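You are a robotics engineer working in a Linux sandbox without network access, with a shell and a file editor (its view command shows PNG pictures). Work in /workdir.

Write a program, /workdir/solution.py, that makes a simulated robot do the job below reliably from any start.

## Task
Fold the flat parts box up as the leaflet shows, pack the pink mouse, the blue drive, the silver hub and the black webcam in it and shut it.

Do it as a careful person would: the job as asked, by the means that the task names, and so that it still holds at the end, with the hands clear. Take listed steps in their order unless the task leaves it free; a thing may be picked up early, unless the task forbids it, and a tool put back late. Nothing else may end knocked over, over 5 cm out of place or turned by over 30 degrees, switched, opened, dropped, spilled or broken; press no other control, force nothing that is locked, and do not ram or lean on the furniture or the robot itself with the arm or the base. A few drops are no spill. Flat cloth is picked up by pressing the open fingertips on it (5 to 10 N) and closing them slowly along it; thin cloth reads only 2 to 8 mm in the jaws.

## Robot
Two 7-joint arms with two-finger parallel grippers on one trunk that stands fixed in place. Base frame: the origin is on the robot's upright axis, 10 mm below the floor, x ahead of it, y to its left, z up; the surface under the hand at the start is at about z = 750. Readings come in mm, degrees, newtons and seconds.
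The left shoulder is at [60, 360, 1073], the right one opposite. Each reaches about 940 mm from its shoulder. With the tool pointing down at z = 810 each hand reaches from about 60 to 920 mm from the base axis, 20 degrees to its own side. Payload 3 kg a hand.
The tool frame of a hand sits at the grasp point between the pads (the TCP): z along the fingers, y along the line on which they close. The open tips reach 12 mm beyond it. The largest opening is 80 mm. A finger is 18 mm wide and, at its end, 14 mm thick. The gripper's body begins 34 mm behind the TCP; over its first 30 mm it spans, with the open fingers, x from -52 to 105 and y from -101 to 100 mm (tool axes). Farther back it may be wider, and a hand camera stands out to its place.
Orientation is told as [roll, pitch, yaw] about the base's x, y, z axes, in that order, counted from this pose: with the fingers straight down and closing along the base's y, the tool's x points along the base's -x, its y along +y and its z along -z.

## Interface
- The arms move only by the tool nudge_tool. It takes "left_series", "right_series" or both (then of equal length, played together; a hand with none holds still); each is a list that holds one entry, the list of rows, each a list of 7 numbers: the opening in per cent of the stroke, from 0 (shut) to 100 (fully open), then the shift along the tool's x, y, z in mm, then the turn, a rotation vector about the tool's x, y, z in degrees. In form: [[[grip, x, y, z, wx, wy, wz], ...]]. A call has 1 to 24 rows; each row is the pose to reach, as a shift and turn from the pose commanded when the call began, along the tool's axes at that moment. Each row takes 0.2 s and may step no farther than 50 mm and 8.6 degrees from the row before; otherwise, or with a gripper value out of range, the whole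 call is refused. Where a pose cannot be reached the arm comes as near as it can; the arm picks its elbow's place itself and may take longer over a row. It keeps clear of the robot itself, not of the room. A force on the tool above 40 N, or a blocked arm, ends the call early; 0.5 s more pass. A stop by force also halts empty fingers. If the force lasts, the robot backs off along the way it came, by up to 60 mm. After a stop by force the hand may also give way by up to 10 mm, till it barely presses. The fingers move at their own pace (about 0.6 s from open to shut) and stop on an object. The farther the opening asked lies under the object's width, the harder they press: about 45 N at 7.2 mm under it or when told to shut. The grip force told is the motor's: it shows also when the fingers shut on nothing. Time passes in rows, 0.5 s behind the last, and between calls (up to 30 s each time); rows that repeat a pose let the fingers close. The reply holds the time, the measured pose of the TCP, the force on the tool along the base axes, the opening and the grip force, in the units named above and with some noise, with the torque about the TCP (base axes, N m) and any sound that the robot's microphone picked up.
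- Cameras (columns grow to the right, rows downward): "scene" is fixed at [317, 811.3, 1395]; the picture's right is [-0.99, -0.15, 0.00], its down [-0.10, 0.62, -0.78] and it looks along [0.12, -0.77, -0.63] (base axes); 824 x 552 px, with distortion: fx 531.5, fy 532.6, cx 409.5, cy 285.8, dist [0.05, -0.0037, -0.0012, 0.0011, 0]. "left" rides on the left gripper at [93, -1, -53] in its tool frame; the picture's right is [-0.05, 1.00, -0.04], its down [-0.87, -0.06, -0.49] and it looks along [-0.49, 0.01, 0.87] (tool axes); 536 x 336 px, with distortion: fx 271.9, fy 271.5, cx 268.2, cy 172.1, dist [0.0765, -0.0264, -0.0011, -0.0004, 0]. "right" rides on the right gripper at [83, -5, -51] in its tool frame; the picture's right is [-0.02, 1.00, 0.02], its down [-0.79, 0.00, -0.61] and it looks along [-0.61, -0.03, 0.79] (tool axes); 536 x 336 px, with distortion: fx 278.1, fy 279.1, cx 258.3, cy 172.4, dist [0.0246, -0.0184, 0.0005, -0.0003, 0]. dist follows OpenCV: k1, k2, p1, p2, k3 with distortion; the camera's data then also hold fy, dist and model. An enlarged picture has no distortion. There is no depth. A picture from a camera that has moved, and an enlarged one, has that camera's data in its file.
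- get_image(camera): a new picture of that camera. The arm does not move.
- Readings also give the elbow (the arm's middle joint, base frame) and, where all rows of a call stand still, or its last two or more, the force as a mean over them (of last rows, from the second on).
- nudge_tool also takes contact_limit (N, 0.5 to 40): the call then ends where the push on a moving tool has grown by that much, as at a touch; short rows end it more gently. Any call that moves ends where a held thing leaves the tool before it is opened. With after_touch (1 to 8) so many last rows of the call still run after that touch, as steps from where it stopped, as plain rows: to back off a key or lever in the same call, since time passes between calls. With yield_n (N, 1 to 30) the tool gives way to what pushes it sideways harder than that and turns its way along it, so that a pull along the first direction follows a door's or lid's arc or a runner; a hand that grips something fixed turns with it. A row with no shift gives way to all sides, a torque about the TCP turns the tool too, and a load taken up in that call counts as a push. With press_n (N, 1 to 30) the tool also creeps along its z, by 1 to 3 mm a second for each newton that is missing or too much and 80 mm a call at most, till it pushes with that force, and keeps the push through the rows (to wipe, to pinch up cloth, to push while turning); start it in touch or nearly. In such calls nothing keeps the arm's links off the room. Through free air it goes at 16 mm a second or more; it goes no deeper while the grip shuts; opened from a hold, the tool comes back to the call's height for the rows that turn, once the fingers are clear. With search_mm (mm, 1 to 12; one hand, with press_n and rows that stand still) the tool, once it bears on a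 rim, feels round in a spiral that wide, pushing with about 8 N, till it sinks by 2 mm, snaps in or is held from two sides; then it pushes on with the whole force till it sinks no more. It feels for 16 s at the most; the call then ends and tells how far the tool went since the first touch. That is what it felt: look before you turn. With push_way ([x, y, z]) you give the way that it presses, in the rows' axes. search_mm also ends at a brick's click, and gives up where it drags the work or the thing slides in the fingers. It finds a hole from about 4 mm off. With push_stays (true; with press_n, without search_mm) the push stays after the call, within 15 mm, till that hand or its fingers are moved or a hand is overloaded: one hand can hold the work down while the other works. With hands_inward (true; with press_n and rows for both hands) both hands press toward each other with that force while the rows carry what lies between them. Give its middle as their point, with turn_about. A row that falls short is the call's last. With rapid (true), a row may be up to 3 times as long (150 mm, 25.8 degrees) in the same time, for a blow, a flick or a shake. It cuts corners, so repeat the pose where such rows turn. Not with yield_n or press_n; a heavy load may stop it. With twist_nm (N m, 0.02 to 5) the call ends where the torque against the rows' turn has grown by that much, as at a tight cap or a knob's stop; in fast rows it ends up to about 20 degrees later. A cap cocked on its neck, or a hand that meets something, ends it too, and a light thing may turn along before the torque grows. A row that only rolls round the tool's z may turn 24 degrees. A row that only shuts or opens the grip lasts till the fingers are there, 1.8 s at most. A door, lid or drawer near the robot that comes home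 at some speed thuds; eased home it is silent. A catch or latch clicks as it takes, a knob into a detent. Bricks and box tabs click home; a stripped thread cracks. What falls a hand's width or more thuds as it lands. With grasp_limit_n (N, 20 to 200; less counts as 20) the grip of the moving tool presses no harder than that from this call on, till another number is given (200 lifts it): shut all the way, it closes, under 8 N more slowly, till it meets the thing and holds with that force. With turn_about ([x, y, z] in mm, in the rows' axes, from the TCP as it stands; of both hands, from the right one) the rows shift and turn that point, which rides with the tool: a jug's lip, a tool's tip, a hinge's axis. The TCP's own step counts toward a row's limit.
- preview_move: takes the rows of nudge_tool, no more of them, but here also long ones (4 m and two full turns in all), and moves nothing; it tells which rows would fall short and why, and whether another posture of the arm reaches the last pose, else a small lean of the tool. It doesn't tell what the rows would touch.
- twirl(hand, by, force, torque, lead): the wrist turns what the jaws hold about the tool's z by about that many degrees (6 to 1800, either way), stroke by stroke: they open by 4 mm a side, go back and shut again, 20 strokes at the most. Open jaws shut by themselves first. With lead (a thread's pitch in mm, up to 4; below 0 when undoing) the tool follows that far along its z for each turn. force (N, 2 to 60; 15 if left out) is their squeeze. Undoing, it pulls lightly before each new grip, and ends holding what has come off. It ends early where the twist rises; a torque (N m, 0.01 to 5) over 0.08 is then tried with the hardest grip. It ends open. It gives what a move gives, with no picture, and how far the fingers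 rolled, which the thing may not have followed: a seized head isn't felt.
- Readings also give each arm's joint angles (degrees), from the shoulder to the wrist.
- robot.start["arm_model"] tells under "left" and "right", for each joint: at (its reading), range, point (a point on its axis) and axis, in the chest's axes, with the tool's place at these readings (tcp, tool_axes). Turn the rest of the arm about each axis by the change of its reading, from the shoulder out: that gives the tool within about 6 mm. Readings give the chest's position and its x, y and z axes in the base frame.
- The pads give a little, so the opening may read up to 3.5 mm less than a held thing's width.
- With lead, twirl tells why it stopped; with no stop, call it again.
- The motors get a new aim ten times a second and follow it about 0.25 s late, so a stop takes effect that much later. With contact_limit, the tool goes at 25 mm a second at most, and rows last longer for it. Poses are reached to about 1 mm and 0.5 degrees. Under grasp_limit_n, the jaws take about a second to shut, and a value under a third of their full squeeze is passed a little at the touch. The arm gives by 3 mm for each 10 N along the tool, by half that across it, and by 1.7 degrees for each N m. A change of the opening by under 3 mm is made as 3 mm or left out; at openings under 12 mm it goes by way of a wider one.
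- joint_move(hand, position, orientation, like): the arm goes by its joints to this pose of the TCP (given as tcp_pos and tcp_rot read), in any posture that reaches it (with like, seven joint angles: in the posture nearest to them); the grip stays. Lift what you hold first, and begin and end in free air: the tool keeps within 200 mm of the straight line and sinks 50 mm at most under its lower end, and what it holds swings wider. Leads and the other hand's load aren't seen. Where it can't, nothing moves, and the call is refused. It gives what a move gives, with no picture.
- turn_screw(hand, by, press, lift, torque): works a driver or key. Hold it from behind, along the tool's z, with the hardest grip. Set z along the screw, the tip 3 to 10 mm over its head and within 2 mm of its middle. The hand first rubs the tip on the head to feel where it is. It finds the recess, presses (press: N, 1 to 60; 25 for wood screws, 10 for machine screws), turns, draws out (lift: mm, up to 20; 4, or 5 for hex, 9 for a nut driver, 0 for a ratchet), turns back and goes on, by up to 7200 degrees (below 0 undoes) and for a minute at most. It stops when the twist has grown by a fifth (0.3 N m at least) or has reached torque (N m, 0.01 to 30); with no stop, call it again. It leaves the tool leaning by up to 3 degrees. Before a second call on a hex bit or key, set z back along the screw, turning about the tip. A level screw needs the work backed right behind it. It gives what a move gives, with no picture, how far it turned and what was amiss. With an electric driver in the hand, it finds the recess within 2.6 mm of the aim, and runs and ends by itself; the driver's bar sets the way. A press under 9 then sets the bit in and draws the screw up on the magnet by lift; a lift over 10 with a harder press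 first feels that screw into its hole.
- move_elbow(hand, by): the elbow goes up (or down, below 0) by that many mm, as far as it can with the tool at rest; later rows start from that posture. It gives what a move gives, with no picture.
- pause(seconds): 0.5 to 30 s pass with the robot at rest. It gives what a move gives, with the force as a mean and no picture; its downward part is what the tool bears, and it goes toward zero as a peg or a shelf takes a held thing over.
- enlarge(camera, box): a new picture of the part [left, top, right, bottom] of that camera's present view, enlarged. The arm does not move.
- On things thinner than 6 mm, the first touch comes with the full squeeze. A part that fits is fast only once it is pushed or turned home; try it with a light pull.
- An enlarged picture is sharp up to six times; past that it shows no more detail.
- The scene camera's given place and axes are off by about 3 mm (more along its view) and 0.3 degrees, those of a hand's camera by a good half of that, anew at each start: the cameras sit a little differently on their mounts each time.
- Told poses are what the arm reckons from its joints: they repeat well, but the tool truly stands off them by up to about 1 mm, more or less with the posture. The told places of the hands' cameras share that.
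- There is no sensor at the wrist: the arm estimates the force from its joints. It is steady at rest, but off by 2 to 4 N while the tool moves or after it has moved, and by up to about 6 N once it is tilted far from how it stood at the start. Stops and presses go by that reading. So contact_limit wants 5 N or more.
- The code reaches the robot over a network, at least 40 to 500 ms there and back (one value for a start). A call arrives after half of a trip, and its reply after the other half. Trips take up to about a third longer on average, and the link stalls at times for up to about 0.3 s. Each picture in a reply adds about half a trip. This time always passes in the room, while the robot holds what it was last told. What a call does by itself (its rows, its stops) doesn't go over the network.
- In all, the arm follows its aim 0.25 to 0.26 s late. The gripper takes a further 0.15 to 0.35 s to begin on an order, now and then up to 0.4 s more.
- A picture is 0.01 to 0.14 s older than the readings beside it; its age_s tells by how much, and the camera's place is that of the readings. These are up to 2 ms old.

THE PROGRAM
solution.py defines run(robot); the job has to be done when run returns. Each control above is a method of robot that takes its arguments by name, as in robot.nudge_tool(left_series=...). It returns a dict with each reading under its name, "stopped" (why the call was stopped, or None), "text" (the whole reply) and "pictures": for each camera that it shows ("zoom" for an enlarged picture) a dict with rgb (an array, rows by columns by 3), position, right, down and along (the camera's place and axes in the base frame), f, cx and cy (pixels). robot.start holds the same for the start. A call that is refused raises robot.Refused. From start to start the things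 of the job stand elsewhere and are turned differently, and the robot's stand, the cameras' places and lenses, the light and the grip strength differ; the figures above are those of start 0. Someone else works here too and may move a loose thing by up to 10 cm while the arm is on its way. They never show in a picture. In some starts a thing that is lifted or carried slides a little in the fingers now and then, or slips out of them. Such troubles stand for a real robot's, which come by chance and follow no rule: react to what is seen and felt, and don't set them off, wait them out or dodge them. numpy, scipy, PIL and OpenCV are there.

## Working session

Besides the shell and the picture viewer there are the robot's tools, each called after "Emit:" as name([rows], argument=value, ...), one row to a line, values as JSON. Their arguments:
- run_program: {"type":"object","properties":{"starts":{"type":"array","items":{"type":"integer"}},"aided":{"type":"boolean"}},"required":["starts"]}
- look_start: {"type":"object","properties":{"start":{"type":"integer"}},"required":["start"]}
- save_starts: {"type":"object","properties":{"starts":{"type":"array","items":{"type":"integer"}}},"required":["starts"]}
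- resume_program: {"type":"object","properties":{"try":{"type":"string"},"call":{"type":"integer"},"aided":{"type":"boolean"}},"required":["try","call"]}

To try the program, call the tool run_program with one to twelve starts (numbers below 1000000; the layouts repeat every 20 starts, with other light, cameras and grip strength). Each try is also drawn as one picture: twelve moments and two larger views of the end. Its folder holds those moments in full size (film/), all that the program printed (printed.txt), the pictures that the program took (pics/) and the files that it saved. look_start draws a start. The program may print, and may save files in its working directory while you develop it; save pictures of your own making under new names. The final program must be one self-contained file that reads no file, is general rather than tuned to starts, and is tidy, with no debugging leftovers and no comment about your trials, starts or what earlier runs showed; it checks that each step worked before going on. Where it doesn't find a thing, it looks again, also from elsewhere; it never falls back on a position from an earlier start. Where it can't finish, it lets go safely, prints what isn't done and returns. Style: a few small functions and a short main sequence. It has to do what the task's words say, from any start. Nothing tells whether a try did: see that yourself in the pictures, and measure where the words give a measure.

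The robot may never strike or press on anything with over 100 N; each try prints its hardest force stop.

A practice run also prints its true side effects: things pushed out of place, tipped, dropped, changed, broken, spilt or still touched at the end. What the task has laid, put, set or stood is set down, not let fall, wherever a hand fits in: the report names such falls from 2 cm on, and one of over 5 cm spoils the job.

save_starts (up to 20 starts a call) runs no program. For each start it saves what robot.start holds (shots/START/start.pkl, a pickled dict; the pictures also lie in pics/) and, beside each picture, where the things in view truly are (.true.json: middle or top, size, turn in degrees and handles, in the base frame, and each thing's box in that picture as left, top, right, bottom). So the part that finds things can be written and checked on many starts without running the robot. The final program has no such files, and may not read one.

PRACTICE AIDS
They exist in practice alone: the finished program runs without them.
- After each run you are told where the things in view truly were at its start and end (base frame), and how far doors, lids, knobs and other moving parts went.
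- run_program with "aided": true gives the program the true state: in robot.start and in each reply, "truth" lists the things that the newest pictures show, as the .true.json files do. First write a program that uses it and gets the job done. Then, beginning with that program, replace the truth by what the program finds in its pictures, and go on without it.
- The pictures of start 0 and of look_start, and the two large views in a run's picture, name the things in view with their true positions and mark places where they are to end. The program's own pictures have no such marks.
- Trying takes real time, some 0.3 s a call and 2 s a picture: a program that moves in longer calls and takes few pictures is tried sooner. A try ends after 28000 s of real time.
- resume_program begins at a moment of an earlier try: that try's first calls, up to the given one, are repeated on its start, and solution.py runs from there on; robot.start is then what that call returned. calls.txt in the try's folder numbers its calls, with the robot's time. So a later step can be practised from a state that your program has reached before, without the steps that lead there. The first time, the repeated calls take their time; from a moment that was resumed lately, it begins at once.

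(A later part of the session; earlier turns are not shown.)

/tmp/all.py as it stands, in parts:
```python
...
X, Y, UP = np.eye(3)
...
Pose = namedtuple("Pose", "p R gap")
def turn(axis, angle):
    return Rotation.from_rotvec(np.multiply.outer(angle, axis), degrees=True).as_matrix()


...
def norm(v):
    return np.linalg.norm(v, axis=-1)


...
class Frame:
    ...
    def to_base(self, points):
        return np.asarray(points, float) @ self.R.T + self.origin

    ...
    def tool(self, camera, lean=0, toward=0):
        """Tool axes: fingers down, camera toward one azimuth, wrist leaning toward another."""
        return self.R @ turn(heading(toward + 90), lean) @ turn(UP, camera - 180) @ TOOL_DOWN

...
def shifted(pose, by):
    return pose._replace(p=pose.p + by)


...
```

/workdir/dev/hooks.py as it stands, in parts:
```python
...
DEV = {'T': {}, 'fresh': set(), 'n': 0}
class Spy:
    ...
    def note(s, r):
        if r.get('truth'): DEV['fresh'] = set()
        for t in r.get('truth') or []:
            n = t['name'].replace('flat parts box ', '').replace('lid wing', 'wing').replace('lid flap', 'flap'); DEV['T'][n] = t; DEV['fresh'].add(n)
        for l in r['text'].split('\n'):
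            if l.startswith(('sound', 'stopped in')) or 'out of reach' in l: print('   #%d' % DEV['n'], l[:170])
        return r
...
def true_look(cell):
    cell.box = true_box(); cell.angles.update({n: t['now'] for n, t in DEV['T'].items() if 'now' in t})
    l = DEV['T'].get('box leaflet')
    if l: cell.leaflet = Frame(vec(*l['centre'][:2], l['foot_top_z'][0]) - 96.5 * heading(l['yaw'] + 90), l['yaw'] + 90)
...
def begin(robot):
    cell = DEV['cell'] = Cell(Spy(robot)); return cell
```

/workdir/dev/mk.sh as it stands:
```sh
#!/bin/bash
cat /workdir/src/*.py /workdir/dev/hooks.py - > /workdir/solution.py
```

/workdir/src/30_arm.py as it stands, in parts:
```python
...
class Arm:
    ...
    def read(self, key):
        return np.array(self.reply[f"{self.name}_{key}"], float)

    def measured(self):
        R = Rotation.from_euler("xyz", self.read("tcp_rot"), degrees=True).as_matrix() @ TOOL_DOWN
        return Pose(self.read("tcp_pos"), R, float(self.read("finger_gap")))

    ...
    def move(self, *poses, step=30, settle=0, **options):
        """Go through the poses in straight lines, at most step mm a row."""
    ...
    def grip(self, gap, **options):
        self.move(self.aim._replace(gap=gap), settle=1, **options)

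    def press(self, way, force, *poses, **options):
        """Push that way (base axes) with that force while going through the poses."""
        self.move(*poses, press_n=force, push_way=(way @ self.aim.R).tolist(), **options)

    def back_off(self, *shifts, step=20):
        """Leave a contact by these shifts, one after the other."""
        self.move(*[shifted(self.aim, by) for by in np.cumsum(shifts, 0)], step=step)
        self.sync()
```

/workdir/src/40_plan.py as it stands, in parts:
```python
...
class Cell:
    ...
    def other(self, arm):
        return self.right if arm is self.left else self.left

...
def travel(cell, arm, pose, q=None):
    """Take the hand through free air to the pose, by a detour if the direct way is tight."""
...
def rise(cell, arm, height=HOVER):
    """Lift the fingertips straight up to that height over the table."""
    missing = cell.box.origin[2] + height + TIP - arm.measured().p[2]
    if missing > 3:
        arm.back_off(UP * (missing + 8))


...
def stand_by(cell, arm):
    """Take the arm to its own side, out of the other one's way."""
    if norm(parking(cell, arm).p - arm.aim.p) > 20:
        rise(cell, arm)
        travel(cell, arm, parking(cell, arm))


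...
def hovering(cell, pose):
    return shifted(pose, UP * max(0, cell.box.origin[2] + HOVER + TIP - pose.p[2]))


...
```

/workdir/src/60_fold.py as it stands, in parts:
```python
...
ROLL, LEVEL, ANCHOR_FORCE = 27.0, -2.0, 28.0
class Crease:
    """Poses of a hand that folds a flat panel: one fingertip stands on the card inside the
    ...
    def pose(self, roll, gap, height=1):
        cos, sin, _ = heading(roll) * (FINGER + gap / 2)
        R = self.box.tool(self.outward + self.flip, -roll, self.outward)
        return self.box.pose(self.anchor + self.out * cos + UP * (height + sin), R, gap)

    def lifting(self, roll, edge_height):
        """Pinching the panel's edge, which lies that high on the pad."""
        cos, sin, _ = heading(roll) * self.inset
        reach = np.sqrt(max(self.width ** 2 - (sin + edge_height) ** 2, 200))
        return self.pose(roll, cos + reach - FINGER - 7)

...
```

Emit:
run_program(starts=[14,17,16], aided=true)

```text
start 14: the program ran to its end; ended at 66 s after 43 calls; force stops 1, the hardest at 45 N; side effects: none; picture: runs/038_start14/film.png
truly, at the start (base frame, mm): flat parts box middle [458.0, 160.0, 745.0], turned -8.0 degrees; pink mouse middle [379.0, -285.0, 759.0], turned -151.0 degrees; flat parts box inside top [459.0, 162.0, 746.0], turned -8.0 degrees; blue drive middle [465.0, -179.0, 752.0], turned 73.0 degrees; silver hub middle [340.0, -162.0, 752.0], turned 83.0 degrees; black webcam middle [654.0, -156.0, 756.0], turned 141.0 degrees; box leaflet middle [772.0, 241.0, 876.0], turned -85.0 degrees; flat parts box right side middle [581.0, 143.0, 745.0], turned to 0.0 degrees (shut 90.0, open 0.0); flat parts box right back ear middle [596.0, 246.0, 745.0], turned to 0.0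 degrees (shut 90.0, open 0.0); flat parts box right front ear middle [566.0, 37.0, 745.0], turned to -0.0 degrees (shut 90.0, open 0.0); flat parts box back wall middle [473.0, 263.0, 745.0], turned to -0.0 degrees (shut 90.0, open 0.0); flat parts box front wall middle [444.0, 57.0, 745.0], turned to -0.0 degrees (shut 90.0, open 0.0); flat parts box right lid wing middle [600.0, 348.0, 745.0], turned to 0.0 degrees (shut 90.0, open 0.0); flat parts box wall top middle [440.0, 31.0, 745.0], turned to -0.0 degrees (shut 90.0, open 0.0); flat parts box inner wall middle [437.0, 6.0, 745.0], turned to 0.0 degrees (shut 90.0, open 0.0); flat parts box lid middle [487.0, 361.0, 745.0], turned to 0.0 degrees (shut 90.0, open 0.0)
truly, at the end (base frame, mm): flat parts box middle [454.0, 159.0, 745.0], turned -9.0 degrees; pink mouse middle [379.0, -285.0, 759.0], turned -151.0 degrees; flat parts box inside top [454.0, 161.0, 746.0], turned -9.0 degrees; blue drive middle [465.0, -179.0, 752.0], turned 73.0 degrees; silver hub middle [340.0, -162.0, 752.0], turned 83.0 degrees; black webcam middle [654.0, -156.0, 756.0], turned 141.0 degrees; flat parts box lid flap middle [500.0, 452.0, 752.0], turned to 23.4 degrees (shut 90.0, open 0.0); flat parts box lid middle [486.0, 360.0, 745.0], turned to 0.0 degrees (shut 90.0, open 0.0); flat parts box right lid wing middle [599.0, 345.0, 745.0], turned to 0.1 degrees (shut 90.0, open 0.0); flat parts box left lid wing middle [373.0, 381.0, 745.0], turned to 0.1 degrees (shut 90.0, open 0.0); flat parts box back wall middle [470.0, 262.0, 745.0], turned to -0.0 degrees (shut 90.0, open 0.0); flat parts box right back ear middle [591.0, 243.0, 752.0], turned to 0.0 degrees (shut 90.0, open 0.0); flat parts box left back ear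 middle [348.0, 281.0, 745.0], turned to 0.1 degrees (shut 90.0, open 0.0); flat parts box right side middle [575.0, 140.0, 752.0], turned to 17.7 degrees (shut 90.0, open 0.0); box leaflet middle [772.0, 241.0, 876.0], turned -85.0 degrees; flat parts box left side middle [331.0, 179.0, 745.0], turned to 0.1 degrees (shut 90.0, open 0.0)
truly, parts that move: flat parts box right side turns from 90 (shut) to 0 (open) degrees: 0 at the start, 0 to 42.1 on the way, 17.7 at the end; flat parts box right back ear turns from 90 (shut) to 0 (open) degrees: 0 at the start, 0 to 0 on the way, 0 at the end; flat parts box right front ear turns from 90 (shut) to 0 (open) degrees: -0 at the start, -0 to -0 on the way, 0 at the end; flat parts box back wall turns from 90 (shut) to 0 (open) degrees: -0 at the start, -0.1 to -0 on the way, -0 at the end; flat parts box front wall turns from 90 (shut) to 0 (open) degrees: -0 at the start, -0 to -0 on the way, 0 at the end; flat parts box right lid wing turns from 90 (shut) to 0 (open) degrees: 0 at the start, 0 to 0.1 on the way, 0.1 at the end; flat parts box wall top turns from 90 (shut) to 0 (open) degrees: -0 at the start, -0 to -0 on the way, -0 at the end; flat parts box inner wall turns from 90 (shut) to 0 (open) degrees: 0 at the start, 0 to 0 on the way, -0 at the end
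right side right 0/g80/0N/P30 -0/g76/6N/P28 4/g75/18N/P22 9/g75/19N/P29 17/g74/17N/P28 24/g73/19N/P31 32/g72/17N/P30 42/g69/19N/P32
#16 off r [101.  -0.  85.] ln22 F [-3.  0. -1.] g80/80:0N box 448,164,-9 rs=18
   #24 stopped in row 2 (right hand): the force on the tool passed its limit at 45 N (the readings are from after the stop); the commanded pose is now the measured one
left side right 0/g80/0N/P31 -0/g75/5N/P29 3/g74/16N/P22
#27 off r [-107.    3.   93.] ln3 F [-2. -1. -1.] g80/80:0N box 454,165,-9 
right wing no hand finds room
left wing no hand finds room
flap left 0/g75/0N/P28 0/g72/8N/P30 4/g71/18N/P23 12/g71/19N/P28 20/g70/19N/P28 29/g68/18N/P32 40/g66/19N/P35 52/g62/15N/P34
#43 off l [ 25. 272.  92.] ln22 F [ 2. -1.  0.] g80/80:0N box 454,159,-9 f=23

start 17: the program ran to its end; ended at 94 s after 56 calls; force stops 1, the hardest at 54 N; side effects: none; picture: runs/038_start17/film.png
truly, at the start (base frame, mm): flat parts box middle [518.0, 16.0, 740.0], turned -23.0 degrees; pink mouse middle [631.0, -185.0, 754.0], turned 101.0 degrees; flat parts box inside top [519.0, 18.0, 742.0], turned -23.0 degrees; blue drive middle [373.0, -176.0, 747.0], turned -147.0 degrees; silver hub middle [588.0, -366.0, 747.0], turned -155.0 degrees; black webcam middle [405.0, -311.0, 752.0], turned -49.0 degrees; flat parts box back wall middle [559.0, 113.0, 740.0], turned to -0.0 degrees (shut 90.0, open 0.0); flat parts box lid middle [597.0, 204.0, 740.0], turned to 0.0 degrees (shut 90.0, open 0.0); flat parts box right lid wing middle [703.0, 162.0, 740.0], turned to 0.0 degrees (shut 90.0, open 0.0); flat parts box right back ear middle [673.0, 64.0, 740.0], turned to 0.0 degrees (shut 90.0, open 0.0); flat parts box lid flap middle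 [633.0, 291.0, 740.0], turned to 0.0 degrees (shut 90.0, open 0.0); flat parts box right side middle [633.0, -32.0, 740.0], turned to 0.0 degrees (shut 90.0, open 0.0); flat parts box left lid wing middle [493.0, 251.0, 740.0], turned to 0.0 degrees (shut 90.0, open 0.0); flat parts box left back ear middle [444.0, 160.0, 740.0], turned to 0.0 degrees (shut 90.0, open 0.0); flat parts box left side middle [404.0, 64.0, 740.0], turned to 0.0 degrees (shut 90.0, open 0.0); box leaflet middle [858.0, -88.0, 872.0], turned -99.0 degrees
truly, at the end (base frame, mm): flat parts box middle [514.0, 7.0, 740.0], turned -25.0 degrees; pink mouse middle [631.0, -185.0, 754.0], turned 101.0 degrees; flat parts box inside top [515.0, 9.0, 742.0], turned -25.0 degrees; blue drive middle [373.0, -176.0, 747.0], turned -147.0 degrees; silver hub middle [588.0, -366.0, 747.0], turned -155.0 degrees; black webcam middle [405.0, -311.0, 752.0], turned -49.0 degrees; flat parts box lid flap middle [639.0, 276.0, 748.0], turned to 23.6 degrees (shut 90.0, open 0.0); flat parts box lid middle [600.0, 191.0, 740.0], turned to 0.0 degrees (shut 90.0, open 0.0); flat parts box left lid wing middle [499.0, 242.0, 747.0], turned to 22.3 degrees (shut 90.0, open 0.0); flat parts box right lid wing middle [705.0, 146.0, 740.0], turned to 0.1 degrees (shut 90.0, open 0.0); flat parts box back wall middle [558.0, 102.0, 740.0], turned to -0.0 degrees (shut 90.0, open 0.0); flat parts box right back ear middle [669.0, 49.0, 747.0], turned to 0.0 degrees (shut 90.0, open 0.0); flat parts box left back ear middle [445.0, 154.0, 741.0], turned to 0.0 degrees (shut 90.0, open 0.0); flat parts box right side middle [625.0, -45.0, 747.0], turned to 17.5 degrees (shut 90.0, open 0.0); flat parts box left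 side middle [401.0, 60.0, 741.0], turned to 1.2 degrees (shut 90.0, open 0.0); flat parts box front wall middle [470.0, -87.0, 740.0], turned to 0.1 degrees (shut 90.0, open 0.0)
truly, parts that move: flat parts box back wall turns from 90 (shut) to 0 (open) degrees: -0 at the start, -0.1 to -0 on the way, -0 at the end; flat parts box lid turns from 90 (shut) to 0 (open) degrees: 0 at the start, 0 to 0.1 on the way, 0 at the end; flat parts box right lid wing turns from 90 (shut) to 0 (open) degrees: 0 at the start, 0 to 0.1 on the way, 0.1 at the end; flat parts box right back ear turns from 90 (shut) to 0 (open) degrees: 0 at the start, 0 to 0 on the way, 0 at the end; flat parts box lid flap turns from 90 (shut) to 0 (open) degrees: 0 at the start, 0 to 51.5 on the way, 23.6 at the end; flat parts box right side turns from 90 (shut) to 0 (open) degrees: 0 at the start, 0 to 41.9 on the way, 17.5 at the end; flat parts box left lid wing turns from 90 (shut) to 0 (open) degrees: 0 at the start, 0 to 50.5 on the way, 22.3 at the end; flat parts box left back ear turns from 90 (shut) to 0 (open) degrees: 0 at the start, 0 to 0 on the way, 0 at the end
right side right 0/g80/0N/P29 0/g75/7N/P29 4/g75/18N/P23 10/g74/18N/P30 17/g74/18N/P28 25/g73/19N/P30 33/g71/18N/P32 42/g68/18N/P32
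#15 off r [102.  -0.  88.] ln22 F [-0.  1. -0.] g80/80:0N box 508,22,-24 rs=18
   #22 stopped in row 2 (right hand): the force on the tool passed its limit at 54 N (the readings are from after the stop); the commanded pose is now the measured one
left side right 0/g80/0N/P28 0/g75/4N/P28
#25 off r [-109.    2.   93.] ln0 F [ 0. -0.  0.] g80/80:0N box 514,21,-24 
right wing no hand finds room
left wing right 0/g75/0N/P29 0/g72/10N/P28 4/g70/18N/P25 11/g70/18N/P28 19/g70/19N/P30 28/g68/18N/P32 39/g66/19N/P31 50/g62/16N/P33
#40 off r [-90. 190.  85.] ln22 F [ 1. -0.  1.] g80/80:0N box 520,20,-25 lw=22
flap left 0/g75/0N/P29 0/g71/10N/P28 5/g71/18N/P24 12/g70/18N/P29 20/g70/17N/P27 29/g68/17N/P32 40/g66/17N/P32 52/g62/16N/P30
#56 off l [  0. 272.  89.] ln22 F [-1. -0.  0.] g80/80:0N box 514,7,-25 f=24

start 16: the program ran to its end; ended at 15 s after 10 calls; force stops 1, the hardest at 45 N; side effects: none; picture: runs/038_start16/film.png
truly, at the start (base frame, mm): flat parts box middle [560.0, 222.0, 746.0], turned 36.0 degrees; pink mouse middle [633.0, -204.0, 759.0], turned -68.0 degrees; flat parts box inside top [559.0, 223.0, 747.0], turned 36.0 degrees; blue drive middle [522.0, -35.0, 753.0], turned -16.0 degrees; silver hub middle [666.0, -88.0, 754.0], turned 84.0 degrees; black webcam middle [490.0, -149.0, 757.0], turned -169.0 degrees; flat parts box right side middle [661.0, 294.0, 746.0], turned to 0.0 degrees (shut 90.0, open 0.0); flat parts box back wall middle [500.0, 307.0, 746.0], turned to -0.0 degrees (shut 90.0, open 0.0); flat parts box right back ear middle [601.0, 378.0, 746.0], turned to 0.0 degrees (shut 90.0, open 0.0); flat parts box front wall middle [621.0, 137.0, 746.0], turned to -0.0 degrees (shut 90.0, open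 0.0); flat parts box right front ear middle [723.0, 207.0, 746.0], turned to -0.0 degrees (shut 90.0, open 0.0); flat parts box wall top middle [636.0, 116.0, 746.0], turned to -0.0 degrees (shut 90.0, open 0.0); box leaflet middle [865.0, 224.0, 877.0], turned -79.0 degrees; flat parts box left side middle [459.0, 150.0, 746.0], turned to 0.0 degrees (shut 90.0, open 0.0); flat parts box inner wall middle [651.0, 95.0, 746.0], turned to 0.0 degrees (shut 90.0, open 0.0); flat parts box lid middle [442.0, 387.0, 746.0], turned to 0.0 degrees (shut 90.0, open 0.0)
truly, at the end (base frame, mm): flat parts box middle [560.0, 221.0, 746.0], turned 36.0 degrees; pink mouse middle [633.0, -204.0, 759.0], turned -68.0 degrees; flat parts box inside top [559.0, 222.0, 747.0], turned 36.0 degrees; silver hub middle [666.0, -88.0, 754.0], turned 84.0 degrees; black webcam middle [490.0, -149.0, 757.0], turned -169.0 degrees; flat parts box left side middle [459.0, 149.0, 746.0], turned to 0.0 degrees (shut 90.0, open 0.0); flat parts box left back ear middle [399.0, 233.0, 746.0], turned to 0.0 degrees (shut 90.0, open 0.0); flat parts box left front ear middle [521.0, 62.0, 746.0], turned to 0.0 degrees (shut 90.0, open 0.0); flat parts box front wall middle [620.0, 136.0, 746.0], turned to 0.0 degrees (shut 90.0, open 0.0); flat parts box back wall middle [499.0, 306.0, 746.0], turned to 0.0 degrees (shut 90.0, open 0.0); flat parts box wall top middle [635.0, 115.0, 746.0], turned to -0.0 degrees (shut 90.0, open 0.0); flat parts box inner wall middle [650.0, 94.0, 746.0], turned to -0.0 degrees (shut 90.0, open 0.0); flat parts box left lid wing middle [347.0, 323.0, 746.0], turned to 0.0 degrees (shut 90.0, open 0.0); flat parts box lid middle [442.0, 387.0, 746.0], turned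 to -0.0 degrees (shut 90.0, open 0.0); flat parts box right side middle [661.0, 293.0, 746.0], turned to 0.0 degrees (shut 90.0, open 0.0); flat parts box right back ear middle [600.0, 377.0, 746.0], turned to 0.0 degrees (shut 90.0, open 0.0)
truly, parts that move: flat parts box right side turns from 90 (shut) to 0 (open) degrees: 0 at the start, 0 to 0 on the way, 0 at the end; flat parts box back wall turns from 90 (shut) to 0 (open) degrees: -0 at the start, -0 to -0 on the way, 0 at the end; flat parts box right back ear turns from 90 (shut) to 0 (open) degrees: 0 at the start, 0 to 0 on the way, 0 at the end; flat parts box front wall turns from 90 (shut) to 0 (open) degrees: -0 at the start, -0 to -0 on the way, 0 at the end; flat parts box right front ear turns from 90 (shut) to 0 (open) degrees: -0 at the start, -0 to -0 on the way, -0 at the end; flat parts box wall top turns from 90 (shut) to 0 (open) degrees: -0 at the start, -0 to -0 on the way, -0 at the end; flat parts box left side turns from 90 (shut) to 0 (open) degrees: 0 at the start, 0 to 0 on the way, 0 at the end; flat parts box inner wall turns from 90 (shut) to 0 (open) degrees: 0 at the start, 0 to 0 on the way, -0 at the end
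right side no hand finds room
   #7 stopped in row 3 (left hand): the force on the tool passed its limit at 45 N (the readings are from after the stop); the commanded pose is now the measured one
left side left 0/g80/0N/P28
#10 off l [-109.   -1.   93.] ln2 F [1. 1. 0.] g80/80:0N box 560,221,36 
right wing no hand finds room
left wing no hand finds room
flap no hand finds room
```

```bash
cd /workdir && dev/mk.sh <<'E'
def run(robot):
    cell = begin(robot); true_look(cell); arm = cell.right
    stand_by(cell, cell.left); first = True
    for name, st, yaw, pitch in [('left side', *v) for v in ((0,0,0),(0,0,0),(20,0,0),(-20,0,0),(0,4,0),(0,-4,0),(20,4,0),(0,10,0),(0,0,3),(0,0,-3),(20,4,3))] + [('right side', *v) for v in ((0,0,0),(20,0,0),(0,4,0),(0,0,3))]:
      c = Crease(cell.box, name, 45, st, 90)
      c.anchor = c.anchor + c.out * 1.5 * (yaw != 0)
      piv = cell.box.to_base(c.anchor + c.out * 89); T = turn(UP, yaw) @ turn(cell.box.R @ c.out, pitch)
      def P(*a):
          p = c.pose(*a); return Pose(piv + T @ (p.p - piv), T @ p.R, p.gap)
      travel(cell, arm, hovering(cell, P(LEVEL, c.wide)))
      arm.move(P(LEVEL, c.wide, 9), step=25); arm.move(P(LEVEL, c.wide), step=3)
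      out = []
      def go(*keys):
          arm.press(-UP, 29, *[P(r, g)._replace(gap=t) for r, g, t in keys], push_stays=True, grasp_limit_n=20)
          out.append('%.0f/g%.0f/%.0fN/P%.0f' % (DEV['T'][name]['now'], arm.measured().gap, arm.read('grip_force'), arm.read('contact_force')[2]))
      W = c.wide
      try:
          go(*[(LEVEL, W, W)] * 5)
          go((LEVEL, W, W - 3.1), (LEVEL, W - 3, W - 3.1), (LEVEL, W - 4, W - 6.2), (LEVEL, W - 4, W - 6.2), (LEVEL, W - 5, W - 6.2))
          for k, r in enumerate((2, 6)):
              g = c.lifting(r, 0).gap + 6
              go((r - 2, g, W - 12.4 - 3.1 * (k // 2)), (r, g, W - 12.4 - 3.1 * (k // 2)))
      except Trouble as e:
          out.append('STOP')
      print(name, st, yaw, pitch, *out)
      arm.back_off(UP * 14, step=5); arm.grip(80); rise(cell, arm); true_look(cell)
E
```

```text
(no output)
```

Emit:
run_program(starts=[17], aided=true)

```text
start 17: the program crashed; ended at 81 s after 55 calls; force stops 5, the hardest at 43 N; side effects: sp box is still touched; picture: runs/039_start17/film.png
truly, at the start (base frame, mm): flat parts box middle [518.0, 16.0, 740.0], turned -23.0 degrees; pink mouse middle [631.0, -185.0, 754.0], turned 101.0 degrees; flat parts box inside top [519.0, 18.0, 742.0], turned -23.0 degrees; blue drive middle [373.0, -176.0, 747.0], turned -147.0 degrees; silver hub middle [588.0, -366.0, 747.0], turned -155.0 degrees; black webcam middle [405.0, -311.0, 752.0], turned -49.0 degrees; flat parts box back wall middle [559.0, 113.0, 740.0], turned to -0.0 degrees (shut 90.0, open 0.0); flat parts box lid middle [597.0, 204.0, 740.0], turned to 0.0 degrees (shut 90.0, open 0.0); flat parts box right lid wing middle [703.0, 162.0, 740.0], turned to 0.0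 degrees (shut 90.0, open 0.0); flat parts box right back ear middle [673.0, 64.0, 740.0], turned to 0.0 degrees (shut 90.0, open 0.0); flat parts box lid flap middle [633.0, 291.0, 740.0], turned to 0.0 degrees (shut 90.0, open 0.0); flat parts box right side middle [633.0, -32.0, 740.0], turned to 0.0 degrees (shut 90.0, open 0.0); flat parts box left lid wing middle [493.0, 251.0, 740.0], turned to 0.0 degrees (shut 90.0, open 0.0); flat parts box left back ear middle [444.0, 160.0, 740.0], turned to 0.0 degrees (shut 90.0, open 0.0); flat parts box left side middle [404.0, 64.0, 740.0], turned to 0.0 degrees (shut 90.0, open 0.0); box leaflet middle [858.0, -88.0, 872.0], turned -99.0 degrees
truly, at the end (base frame, mm): flat parts box middle [549.0, 15.0, 740.0], turned -23.0 degrees; pink mouse middle [632.0, -187.0, 754.0], turned 101.0 degrees; flat parts box inside top [550.0, 16.0, 742.0], turned -23.0 degrees; flat parts box left side middle [435.0, 63.0, 740.0], turned to 0.0 degrees (shut 90.0, open 0.0); flat parts box left back ear middle [476.0, 159.0, 740.0], turned to 0.0 degrees (shut 90.0, open 0.0); flat parts box left front ear middle [393.0, -35.0, 740.0], turned to 0.0 degrees (shut 90.0, open 0.0); flat parts box front wall middle [508.0, -81.0, 740.0], turned to 0.0 degrees (shut 90.0, open 0.0); flat parts box back wall middle [590.0, 110.0, 740.0], turned to 0.0 degrees (shut 90.0, open 0.0); flat parts box wall top middle [498.0, -105.0, 740.0], turned to -0.0 degrees (shut 90.0, open 0.0); flat parts box inner wall middle [488.0, -129.0, 740.0], turned to -0.0 degrees (shut 90.0, open 0.0); flat parts box lid middle [629.0, 202.0, 740.0], turned to -0.0 degrees (shut 90.0, open 0.0); flat parts box right side middle [663.0, -34.0, 740.0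], turned to 0.0 degrees (shut 90.0, open 0.0); flat parts box right back ear middle [704.0, 61.0, 740.0], turned to 0.1 degrees (shut 90.0, open 0.0); flat parts box right front ear middle [621.0, -132.0, 740.0], turned to 0.1 degrees (shut 90.0, open 0.0); flat parts box right lid wing middle [735.0, 159.0, 740.0], turned to 0.0 degrees (shut 90.0, open 0.0); flat parts box lid flap middle [666.0, 289.0, 740.0], turned to 0.0 degrees (shut 90.0, open 0.0)
truly, parts that move: flat parts box back wall turns from 90 (shut) to 0 (open) degrees: -0 at the start, -0 to -0 on the way, 0 at the end; flat parts box lid turns from 90 (shut) to 0 (open) degrees: 0 at the start, 0 to 0 on the way, -0 at the end; flat parts box right lid wing turns from 90 (shut) to 0 (open) degrees: 0 at the start, 0 to 0 on the way, 0 at the end; flat parts box right back ear turns from 90 (shut) to 0 (open) degrees: 0 at the start, 0 to 0.1 on the way, 0.1 at the end; flat parts box lid flap turns from 90 (shut) to 0 (open) degrees: 0 at the start, 0 to 0 on the way, 0 at the end; flat parts box right side turns from 90 (shut) to 0 (open) degrees: 0 at the start, 0 to 0 on the way, 0 at the end; flat parts box left lid wing turns from 90 (shut) to 0 (open) degrees: 0 at the start, 0 to 0.1 on the way, 0.1 at the end; flat parts box left back ear turns from 90 (shut) to 0 (open) degrees: 0 at the start, 0 to 0 on the way, 0 at the end
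   #7 stopped in row 2 (right hand): the force on the tool passed its limit at 43 N (the readings are from after the stop); the commanded pose is now the measured one
left side 0 0 0 0/g80/0N/P28 -0/g75/5N/P31 STOP
   #17 stopped in row 2 (right hand): the force on the tool passed its limit at 40 N (the readings are from after the stop); the commanded pose is now the measured one
left side 0 0 0 1/g80/0N/P29 1/g75/5N/P29 4/g70/6N/P19 STOP
   #26 stopped in row 2 (right hand): the force on the tool passed its limit at 40 N (the readings are from after the stop); the commanded pose is now the measured one
left side 20 0 0 0/g80/0N/P28 0/g75/7N/P29 STOP
   #34 stopped in row 3 (right hand): the force on the tool passed its limit at 43 N (the readings are from after the stop); the commanded pose is now the measured one
left side -20 0 0 1/g80/0N/P29 STOP
left side 0 4 0 0/g80/0N/P29 0/g75/5N/P29 3/g74/18N/P22 9/g73/17N/P29
left side 0 -4 0 0/g80/0N/P29 0/g74/2N/P30 3/g70/1N/P23 8/g69/9N/P30
   #55 stopped in row 3 (right hand): the force on the tool passed its limit at 40 N (the readings are from after the stop); the commanded pose is now the measured one
Traceback (most recent call last):
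  File "solution.py", line 647, in run
    arm.back_off(UP * 14, step=5); arm.grip(80); rise(cell, arm); true_look(cell)
    ~~~~~~~~~~~~^^^^^^^^^^^^^^^^^
  File "solution.py", line 296, in back_off
    self.move(*[shifted(self.aim, by) for by in np.cumsum(shifts, 0)], step=step)
    ~~~~~~~~~^^^^^^^^^^^^^^^^^^^^^^^^^^^^^^^^^^^^^^^^^^^^^^^^^^^^^^^^^^^^^^^^^^^^
  File "solution.py", line 275, in move
    self.check()
    ~~~~~~~~~~^^
  File "solution.py", line 281, in check
    raise Trouble(f"the {self.name} arm: {problem}")
<run_path>.Trouble: the right arm: stopped in row 3 (right hand): the force on the tool passed its limit at 40 N (the readings are from after the stop); the commanded pose is now the measured one
```

```bash
cd /workdir && sed -i "s/if l.startswith(('sound', 'stopped in')) or 'out of reach' in l: print('   #%d' % DEV\['n'\], l\[:170\])/if l.startswith(('sound', 'stopped in')) or 'out of reach' in l: print('   #%d' % DEV['n'], l.replace('the force on the tool passed its limit at ', '').split('(the readings')[0][:150])/" dev/hooks.py && dev/mk.sh <<'E'
def run(robot):
    cell = begin(robot); true_look(cell); arm = cell.right
    stand_by(cell, cell.left)
    V = ((0,4,0),(0,-4,0),(0,8,0),(0,-8,0),(0,0,3),(0,0,-3),(0,2,0),(0,4,3),(0,0,0))
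    for (st, yaw, pitch), name, rep in product(V, ('left side', 'right side'), (0, 1)):
      if rep and name[0] == 'r': continue
      c = Crease(cell.box, name, 45, st, 90)
      c.anchor = c.anchor + c.out * abs(yaw) / 8
      piv = cell.box.to_base(c.anchor + c.out * 89); T = turn(UP, yaw) @ turn(cell.box.R @ c.out, pitch)
      def P(*a):
          p = c.pose(*a); return Pose(piv + T @ (p.p - piv), T @ p.R, p.gap)
      travel(cell, arm, hovering(cell, P(LEVEL, c.wide)))
      arm.move(P(LEVEL, c.wide, 9), step=25); arm.move(P(LEVEL, c.wide), step=3)
      out = []
      def go(*keys, f=29):
          arm.press(-UP, f, *[P(r, g)._replace(gap=t) for r, g, t in keys], push_stays=True, grasp_limit_n=20)
          out.append('%.0f/g%.0f/%.0fN/P%.0f' % (DEV['T'][name]['now'], arm.measured().gap, arm.read('grip_force'), arm.read('contact_force')[2]))
      W = c.wide
      try:
          go(*[(LEVEL, W, W)] * 5)
          go((LEVEL, W, W - 3.1), (LEVEL, W - 3, W - 3.1), (LEVEL, W - 4, W - 6.2), (LEVEL, W - 4, W - 6.2), (LEVEL, W - 5, W - 6.2))
          for k, r in enumerate((2, 6)):
              g = c.lifting(r, 0).gap + 6
              go((r - 2, g, W - 12.4 - 3.1 * (k // 2)), (r, g, W - 12.4 - 3.1 * (k // 2)))
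          go((6, W - 5, W - 4), (6, W - 3, W), (6, W, W), (6, W, W), f=12)
      except Trouble as e:
          out.append('STOP')
      print(name, st, yaw, pitch, *out[1:4], out[-1] == 'STOP')
      for _ in range(3):
        try: arm.move(shifted(arm.aim, UP * 10)._replace(gap=80), step=5); rise(cell, arm); break
        except Trouble: pass
      true_look(cell)
E
```

```text
(no output)
```

Emit:
run_program(starts=[17], aided=true)

```text
start 17: the program ran to its end; ended at 432 s after 248 calls; force stops 13, the hardest at 66 N; side effects: none; picture: runs/040_start17/film.png
truly, at the start (base frame, mm): flat parts box middle [518.0, 16.0, 740.0], turned -23.0 degrees; pink mouse middle [631.0, -185.0, 754.0], turned 101.0 degrees; flat parts box inside top [519.0, 18.0, 742.0], turned -23.0 degrees; blue drive middle [373.0, -176.0, 747.0], turned -147.0 degrees; silver hub middle [588.0, -366.0, 747.0], turned -155.0 degrees; black webcam middle [405.0, -311.0, 752.0], turned -49.0 degrees; flat parts box back wall middle [559.0, 113.0, 740.0], turned to -0.0 degrees (shut 90.0, open 0.0); flat parts box lid middle [597.0, 204.0, 740.0], turned to 0.0 degrees (shut 90.0, open 0.0); flat parts box right lid wing middle [703.0, 162.0, 740.0], turned to 0.0 degrees (shut 90.0, open 0.0); flat parts box right back ear middle [673.0, 64.0, 740.0], turned to 0.0 degrees (shut 90.0, open 0.0); flat parts box lid flap middle [633.0, 291.0, 740.0], turned to 0.0 degrees (shut 90.0, open 0.0); flat parts box right side middle [633.0, -32.0, 740.0], turned to 0.0 degrees (shut 90.0, open 0.0); flat parts box left lid wing middle [493.0, 251.0, 740.0], turned to 0.0 degrees (shut 90.0, open 0.0); flat parts box left back ear middle [444.0,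 160.0, 740.0], turned to 0.0 degrees (shut 90.0, open 0.0); flat parts box left side middle [404.0, 64.0, 740.0], turned to 0.0 degrees (shut 90.0, open 0.0); box leaflet middle [858.0, -88.0, 872.0], turned -99.0 degrees
truly, at the end (base frame, mm): flat parts box middle [599.0, 20.0, 740.0], turned -25.0 degrees; pink mouse middle [640.0, -197.0, 754.0], turned 110.0 degrees; flat parts box inside top [599.0, 21.0, 742.0], turned -25.0 degrees; flat parts box right side middle [711.0, -32.0, 740.0], turned to 0.0 degrees (shut 90.0, open 0.0); flat parts box right back ear middle [755.0, 62.0, 740.0], turned to 0.1 degrees (shut 90.0, open 0.0); flat parts box right front ear middle [666.0, -129.0, 740.0], turned to 0.1 degrees (shut 90.0, open 0.0); box leaflet middle [862.0, -88.0, 872.0], turned -99.0 degrees; flat parts box back wall middle [642.0, 114.0, 740.0], turned to 0.0 degrees (shut 90.0, open 0.0); flat parts box front wall middle [555.0, -75.0, 740.0], turned to 0.0 degrees (shut 90.0, open 0.0); flat parts box wall top middle [544.0, -98.0, 740.0], turned to -0.0 degrees (shut 90.0, open 0.0); flat parts box inner wall middle [533.0, -121.0, 740.0], turned to -0.0 degrees (shut 90.0, open 0.0); flat parts box right lid wing middle [789.0, 159.0, 740.0], turned to 0.0 degrees (shut 90.0, open 0.0); flat parts box lid middle [684.0, 204.0, 740.0], turned to -0.0 degrees (shut 90.0, open 0.0); flat parts box left side middle [486.0, 72.0, 741.0], turned to 1.0 degrees (shut 90.0, open 0.0); flat parts box left front ear middle [441.0, -25.0, 741.0], turned to 0.0 degrees (shut 90.0, open 0.0); flat parts box left lid wing middle [582.0, 255.0, 740.0], turned to 0.0 degrees (shut 90.0, open 0.0)
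truly, parts that move: flat parts box back wall turns from 90 (shut) to 0 (open) degrees: -0 at the start, -0 to 0.1 on the way, 0 at the end; flat parts box lid turns from 90 (shut) to 0 (open) degrees: 0 at the start, -0.1 to 0 on the way, -0 at the end; flat parts box right lid wing turns from 90 (shut) to 0 (open) degrees: 0 at the start, 0 to 0 on the way, 0 at the end; flat parts box right back ear turns from 90 (shut) to 0 (open) degrees: 0 at the start, 0 to 0.1 on the way, 0.1 at the end; flat parts box lid flap turns from 90 (shut) to 0 (open) degrees: 0 at the start, 0 to 0 on the way, 0 at the end; flat parts box right side turns from 90 (shut) to 0 (open) degrees: 0 at the start, 0 to 10.3 on the way, 0 at the end; flat parts box left lid wing turns from 90 (shut) to 0 (open) degrees: 0 at the start, 0 to 0 on the way, 0 at the end; flat parts box left back ear turns from 90 (shut) to 0 (open) degrees: 0 at the start, 0 to 0 on the way, 0 at the end
   #7 stopped in row 2 (right hand): 64 N 
left side 0 4 0 -0/g75/5N/P30 STOP True
   #14 stopped in row 3 (right hand): 57 N 
left side 0 4 0 STOP True
right side 0 4 0 -0/g75/5N/P30 4/g74/18N/P24 10/g74/17N/P30 False
   #34 stopped in row 2 (right hand): 41 N 
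left side 0 -4 0 0/g74/3N/P29 3/g70/1N/P23 STOP True
   #42 stopped in row 2 (right hand): 44 N 
left side 0 -4 0 0/g75/5N/P29 STOP True
right side 0 -4 0 -0/g76/5N/P29 4/g75/19N/P23 10/g75/18N/P30 False
   #59 stopped in row 4 (right hand): 48 N 
left side 0 8 0 STOP True
left side 0 8 0 0/g75/5N/P29 4/g74/18N/P22 8/g72/18N/P28 False
right side 0 8 0 0/g75/4N/P29 5/g74/19N/P25 10/g74/17N/P28 False
   #88 stopped in row 2 (right hand): 44 N 
left side 0 -8 0 -0/g75/3N/P29 STOP True
   #95 stopped in row 4 (right hand): 53 N 
left side 0 -8 0 STOP True
right side 0 -8 0 -0/g75/7N/P28 4/g74/18N/P24 10/g74/19N/P28 False
left side 0 0 3 0/g75/6N/P29 3/g74/19N/P23 9/g74/17N/P31 False
left side 0 0 3 -0/g75/5N/P30 3/g70/10N/P25 8/g70/9N/P31 False
right side 0 0 3 0/g75/4N/P29 4/g74/17N/P25 10/g74/19N/P29 False
   #144 stopped in row 2 (right hand): 49 N 
left side 0 0 -3 -0/g75/4N/P30 STOP True
left side 0 0 -3 0/g75/4N/P30 3/g74/17N/P22 9/g72/13N/P28 False
right side 0 0 -3 -0/g75/8N/P29 4/g75/17N/P23 9/g74/18N/P29 False
   #172 stopped in row 2 (right hand): 52 N 
left side 0 2 0 0/g76/7N/P27 STOP True
   #180 stopped in row 2 (right hand): 66 N 
left side 0 2 0 1/g75/4N/P28 STOP True
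right side 0 2 0 0/g75/5N/P28 4/g75/17N/P23 10/g74/18N/P29 False
   #199 stopped in row 2 (right hand): 49 N 
left side 0 4 3 1/g75/4N/P32 STOP True
left side 0 4 3 0/g75/8N/P30 3/g71/13N/P24 9/g70/10N/P28 False
right side 0 4 3 0/g75/5N/P28 4/g74/17N/P23 10/g73/17N/P29 False
   #228 stopped in row 2 (right hand): 49 N 
left side 0 0 0 0/g75/4N/P28 STOP True
   #236 stopped in row 2 (right hand): 52 N 
left side 0 0 0 0/g75/5N/P29 STOP True
right side 0 0 0 -0/g75/6N/P28 4/g75/18N/P24 10/g74/18N/P30 False
```

```bash
cd /workdir && dev/mk.sh <<'E'
def run(robot):
    cell = begin(robot); true_look(cell); home = cell.box.origin.copy(); R, L = cell.right, cell.left
    V = [(R, 'left side', 45, 0, -90, 0, -2, 29), (R, 'left side', 45, 0, 90, 14, -2, 29), (R, 'left side', 45, 0, 90, 0, -1, 29), (R, 'left side', 45, 0, 90, 0, -3, 29),
         (R, 'left side', 45, 0, 90, 0, -2, 22), (R, 'left wing', 36, 195, 90, 0, -2, 29), (R, 'inner wall', 42, 0, 90, 0, -2, 29), (L, 'left side', 45, 0, -90, 0, -2, 29), (L, 'left wing', 36, 215, -90, 0, -2, 29), (L, 'right side', 45, 0, 90, 0, -2, 29)]
    for (arm, name, w, st, flip, off, lv, F), rep in product(V, (0, 1, 2)):
      stand_by(cell, cell.other(arm))
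      c = Crease(cell.box, name, w, st, flip)
      c.anchor = c.anchor + c.out * off; P = c.pose
      try: travel(cell, arm, hovering(cell, P(lv, c.wide)))
      except Trouble as e: print(name, e); continue
      arm.move(P(lv, c.wide, 9), step=25); arm.move(P(lv, c.wide), step=3)
      out = []
      def go(*keys, f=F):
          arm.press(-UP, f, *[P(r, g)._replace(gap=t) for r, g, t in keys], push_stays=True, grasp_limit_n=20)
          out.append('%.0f/g%.0f/%.0fN/T%.0f/M%.1f' % (DEV['T'][name]['now'], arm.measured().gap, arm.read('grip_force'), arm.read('contact_force') @ cell.box.R @ c.out, np.cross(c.out, arm.read('ft_torque') @ cell.box.R)[2]))
      W = c.wide
      try:
          go(*[(lv, W, W)] * 5)
          go((lv, W, W - 3.1), (lv, W - 3, W - 3.1), (lv, W - 4, W - 6.2), (lv, W - 4, W - 6.2), (lv, W - 5, W - 6.2))
          for k, r in enumerate((2, 6)):
              g = c.lifting(r, 0).gap + 6
              go((r - 2, g, W - 12.4 - 3.1 * (k // 2)), (r, g, W - 12.4 - 3.1 * (k // 2)))
          go((6, W - 5, W - 4), (6, W - 3, W), (6, W, W), (6, W, W), f=12)
      except Trouble as e:
          out.append('STOP')
      print(arm.name[0], name, flip, off, lv, F, *out[:4], out[-1] == 'STOP' or '')
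      for _ in range(3):
        try: arm.move(shifted(arm.aim, UP * 10)._replace(gap=80), step=5); rise(cell, arm); break
        except Trouble: pass
      true_look(cell)
      d = home - cell.box.origin; d[2] = 0
      if norm(d) > 12:
          p = cell.box.pose((0, 0, 20), cell.box.tool(c.outward + flip), 80)
          arm.move(hovering(cell, p), p); arm.move(shifted(p, UP * -21), shifted(p, UP * -21 + d), step=4); rise(cell, arm); true_look(cell)
E
```

```text
(no output)
```

Emit:
run_program(starts=[17], aided=true)

```text
start 17: the program ran to its end; ended at 492 s after 305 calls; force stops 14, the hardest at 63 N; side effects: none; picture: runs/041_start17/film.png
truly, at the start (base frame, mm): flat parts box middle [518.0, 16.0, 740.0], turned -23.0 degrees; pink mouse middle [631.0, -185.0, 754.0], turned 101.0 degrees; flat parts box inside top [519.0, 18.0, 742.0], turned -23.0 degrees; blue drive middle [373.0, -176.0, 747.0], turned -147.0 degrees; silver hub middle [588.0, -366.0, 747.0], turned -155.0 degrees; black webcam middle [405.0, -311.0, 752.0], turned -49.0 degrees; flat parts box back wall middle [559.0, 113.0, 740.0], turned to -0.0 degrees (shut 90.0, open 0.0); flat parts box lid middle [597.0, 204.0, 740.0], turned to 0.0 degrees (shut 90.0, open 0.0); flat parts box right lid wing middle [703.0, 162.0, 740.0], turned to 0.0 degrees (shut 90.0, open 0.0); flat parts box right back ear middle [673.0, 64.0, 740.0], turned to 0.0 degrees (shut 90.0, open 0.0); flat parts box lid flap middle [633.0, 291.0, 740.0], turned to 0.0 degrees (shut 90.0, open 0.0); flat parts box right side middle [633.0, -32.0, 740.0], turned to 0.0 degrees (shut 90.0, open 0.0); flat parts box left lid wing middle [493.0, 251.0, 740.0],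 turned to 0.0 degrees (shut 90.0, open 0.0); flat parts box left back ear middle [444.0, 160.0, 740.0], turned to 0.0 degrees (shut 90.0, open 0.0); flat parts box left side middle [404.0, 64.0, 740.0], turned to 0.0 degrees (shut 90.0, open 0.0); box leaflet middle [858.0, -88.0, 872.0], turned -99.0 degrees
truly, at the end (base frame, mm): flat parts box middle [524.0, 15.0, 740.0], turned -26.0 degrees; pink mouse middle [631.0, -185.0, 754.0], turned 101.0 degrees; flat parts box inside top [524.0, 16.0, 742.0], turned -26.0 degrees; blue drive middle [373.0, -176.0, 747.0], turned -147.0 degrees; silver hub middle [588.0, -366.0, 747.0], turned -155.0 degrees; black webcam middle [405.0, -311.0, 752.0], turned -49.0 degrees; flat parts box right side middle [635.0, -40.0, 740.0], turned to 0.0 degrees (shut 90.0, open 0.0); flat parts box right back ear middle [681.0, 53.0, 740.0], turned to 0.1 degrees (shut 90.0, open 0.0); flat parts box right front ear middle [587.0, -136.0, 740.0], turned to 0.1 degrees (shut 90.0, open 0.0); flat parts box back wall middle [570.0, 108.0, 740.0], turned to 0.0 degrees (shut 90.0, open 0.0); flat parts box front wall middle [477.0, -79.0, 740.0], turned to 0.0 degrees (shut 90.0, open 0.0); flat parts box wall top middle [466.0, -102.0, 740.0], turned to 0.8 degrees (shut 90.0, open 0.0); flat parts box inner wall middle [455.0, -125.0, 741.0], turned to 0.6 degrees (shut 90.0, open 0.0); flat parts box right lid wing middle [717.0, 149.0, 740.0], turned to 0.1 degrees (shut 90.0, open 0.0); box leaflet middle [858.0, -88.0, 872.0], turned -99.0 degrees; flat parts box lid middle [614.0, 197.0, 740.0], turned to -0.0 degrees (shut 90.0, open 0.0)
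truly, parts that move: flat parts box back wall turns from 90 (shut) to 0 (open) degrees: -0 at the start, -0.1 to -0 on the way, 0 at the end; flat parts box lid turns from 90 (shut) to 0 (open) degrees: 0 at the start, 0 to 0.1 on the way, -0 at the end; flat parts box right lid wing turns from 90 (shut) to 0 (open) degrees: 0 at the start, 0 to 0.1 on the way, 0.1 at the end; flat parts box right back ear turns from 90 (shut) to 0 (open) degrees: 0 at the start, 0 to 0.1 on the way, 0.1 at the end; flat parts box lid flap turns from 90 (shut) to 0 (open) degrees: 0 at the start, 0 to 0.1 on the way, 0.1 at the end; flat parts box right side turns from 90 (shut) to 0 (open) degrees: 0 at the start, 0 to 11.1 on the way, 0 at the end; flat parts box left lid wing turns from 90 (shut) to 0 (open) degrees: 0 at the start, 0 to 11 on the way, 0.1 at the end; flat parts box left back ear turns from 90 (shut) to 0 (open) degrees: 0 at the start, 0 to 0.1 on the way, 0 at the end
g73/0N/T4/M-0.2 0/g68/0N/T3/M0.9 0/g67/0N/T7/M1.2 
   #66 stopped in row 2 (right hand): 47 N 
r left side 90 0 -1 29 0/g80/0N/T2/M0.1 -0/g76/11N/T4/M-0.0 STOP True
   #75 stopped in row 2 (right hand): 54 N 
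r left side 90 0 -1 29 1/g80/0N/T1/M0.3 1/g75/6N/T5/M0.3 4/g75/17N/T7/M1.0 STOP True
r left side 90 0 -1 29 1/g80/0N/T3/M0.3 0/g75/6N/T6/M0.2 1/g70/0N/T4/M0.9 1/g66/0N/T2/M1.0 
r left side 90 0 -3 29 1/g80/0N/T1/M-0.9 1/g76/6N/T8/M-1.0 3/g69/0N/T4/M0.5 1/g68/0N/T5/M0.9 
   #111 stopped in row 3 (right hand): 40 N 
r left side 90 0 -3 29 1/g80/0N/T1/M-0.8 STOP True
r left side 90 0 -3 29 1/g80/0N/T1/M-1.0 1/g74/4N/T7/M-0.7 5/g72/16N/T5/M0.6 9/g71/14N/T8/M1.3 
r left side 90 0 -2 22 0/g80/0N/T2/M-0.3 0/g75/4N/T5/M-0.3 4/g70/10N/T3/M0.4 9/g70/9N/T5/M1.0 
r left side 90 0 -2 22 0/g80/0N/T1/M-0.3 -0/g74/4N/T5/M-0.2 4/g69/7N/T3/M0.4 9/g69/6N/T4/M0.9 
r left side 90 0 -2 22 0/g80/0N/T2/M-0.3 -0/g75/6N/T6/M-0.2 1/g70/0N/T4/M0.6 1/g68/0N/T3/M0.8 
r left wing 90 0 -2 29 0/g75/0N/T3/M-0.3 0/g72/8N/T6/M-0.2 4/g70/19N/T5/M0.9 10/g70/17N/T7/M1.1 
r left wing 90 0 -2 29 0/g75/0N/T4/M-0.3 0/g70/4N/T6/M-0.1 4/g70/17N/T6/M0.9 11/g69/18N/T7/M1.2 
   #191 stopped in row 2 (right hand): 40 N 
r left wing 90 0 -2 29 0/g75/0N/T3/M-0.2 0/g72/12N/T6/M-0.1 STOP True
   #199 stopped in row 2 (right hand): 52 N 
r inner wall 90 0 -2 29 -0/g80/0N/T8/M-0.5 -0/g77/13N/T14/M-0.5 STOP True
   #209 stopped in row 4 (right hand): 52 N 
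r inner wall 90 0 -2 29 0/g80/0N/T7/M-0.4 STOP True
   #216 stopped in row 3 (right hand): 48 N 
r inner wall 90 0 -2 29 1/g80/0N/T8/M-0.4 STOP True
   #226 stopped in row 2 (left hand): 57 N 
l left side -90 0 -2 29 1/g80/0N/T9/M-0.3 0/g75/5N/T12/M-0.1 4/g72/19N/T8/M1.0 STOP True
   #236 stopped in row 4 (left hand): 63 N 
l left side -90 0 -2 29 1/g80/0N/T9/M-0.3 STOP True
   #243 stopped in row 3 (left hand): 50 N 
l left side -90 0 -2 29 1/g80/0N/T9/M-0.2 STOP True
   #251 stopped in row 3 (left hand): 51 N 
l left wing -90 0 -2 29 0/g75/0N/T9/M-0.1 STOP True
   #259 stopped in row 2 (left hand): 53 N 
l left wing -90 0 -2 29 1/g75/0N/T12/M-0.2 STOP True
l left wing -90 0 -2 29 1/g75/1N/T9/M-0.1 1/g70/7N/T15/M0.1 5/g70/19N/T11/M1.1 11/g69/18N/T11/M1.4 
l right side 90 0 -2 29 0/g80/0N/T-19/M-0.3 0/g75/7N/T-9/M-0.0 4/g75/17N/T-1/M0.9 10/g74/18N/T-1/M1.0 
l right side 90 0 -2 29 0/g80/0N/T-15/M-0.1 0/g74/5N/T-4/M0.0 5/g74/18N/T1/M0.8 11/g74/18N/T2/M1.2 
l right side 90 0 -2 29 0/g80/0N/T-13/M-0.1 0/g76/6N/T-3/M0.1 5/g75/17N/T3/M0.7 11/g74/18N/T1/M1.2
```

```bash
cd /workdir && head -9 runs/041_start17/printed.txt | cut -c1-150
```

```text
   #7 stopped in row 2 (right hand): 55 N 
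r left side -90 0 -2 29 0/g80/0N/T2/M-0.3 -0/g75/3N/T6/M-0.3 STOP True
   #15 stopped in row 2 (right hand): 45 N 
r left side -90 0 -2 29 1/g80/0N/T3/M-0.2 0/g76/8N/T6/M-0.2 STOP True
r left side -90 0 -2 29 1/g80/0N/T4/M-0.2 1/g75/5N/T6/M-0.2 4/g70/9N/T5/M0.8 10/g70/9N/T7/M1.2 
r left side 90 14 -2 29 0/g80/0N/T2/M-0.3 0/g73/0N/T6/M-0.1 0/g67/0N/T4/M0.9 0/g66/0N/T6/M1.2 
r left side 90 14 -2 29 0/g80/0N/T2/M-0.2 0/g74/2N/T6/M-0.3 0/g69/0N/T4/M0.7 0/g69/0N/T5/M0.9 
r left side 90 14 -2 29 0/g80/0N/T1/M-0.5 0/g73/0N/T4/M-0.2 0/g68/0N/T3/M0.9 0/g67/0N/T7/M1.2 
   #66 stopped in row 2 (right hand): 47 N 
```

```bash
cd /workdir
python3 - <<'E'
s=open('solution.py').read()
s=s[s.index('def run(robot):'):]
a=s.index('    V = ['); b=s.index('      stand_by')
s=s[:a]+'''    V = [(L, 'inner wall', 42, 0, -90, 0, 0), (L, 'inner wall', 42, 0, 90, 0, 0), (L, 'right wing', 36, 215, 90, 0, 0), (R, 'left side', 45, 0, 90, 20, 0), (R, 'left side', 45, 0, 90, -20, 0), (R, 'left side', 45, 0, 90, 0, 10), (R, 'left side', 45, 0, 90, 0, -10), (R, 'left side', 45, 0, 90, 0, -25)]
    off, lv, F = 0, -2, 29
    for (arm, name, w, st, flip, yaw, pitch), rep in product(V, (0, 1, 2)):
'''+s[b:]
s=s.replace("c.anchor = c.anchor + c.out * off; P = c.pose","""c.anchor = c.anchor + c.out * abs(yaw) / 8
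      piv = cell.box.to_base(c.anchor + c.out * 89); T = turn(UP, yaw) @ turn(cell.box.R @ c.out, pitch)
      def P(*a):
          p = c.pose(*a); return Pose(piv + T @ (p.p - piv) + UP * abs(pitch) / 10, T @ p.R, p.gap)""").replace("flip, off, lv, F, *out","flip, yaw, pitch, *out").replace("/M%.1f'","'").replace(", np.cross(c.out, arm.read('ft_torque') @ cell.box.R)[2]","")
open('/tmp/main.py','w').write(s)
E
dev/mk.sh < /tmp/main.py
```

```text
(no output)
```

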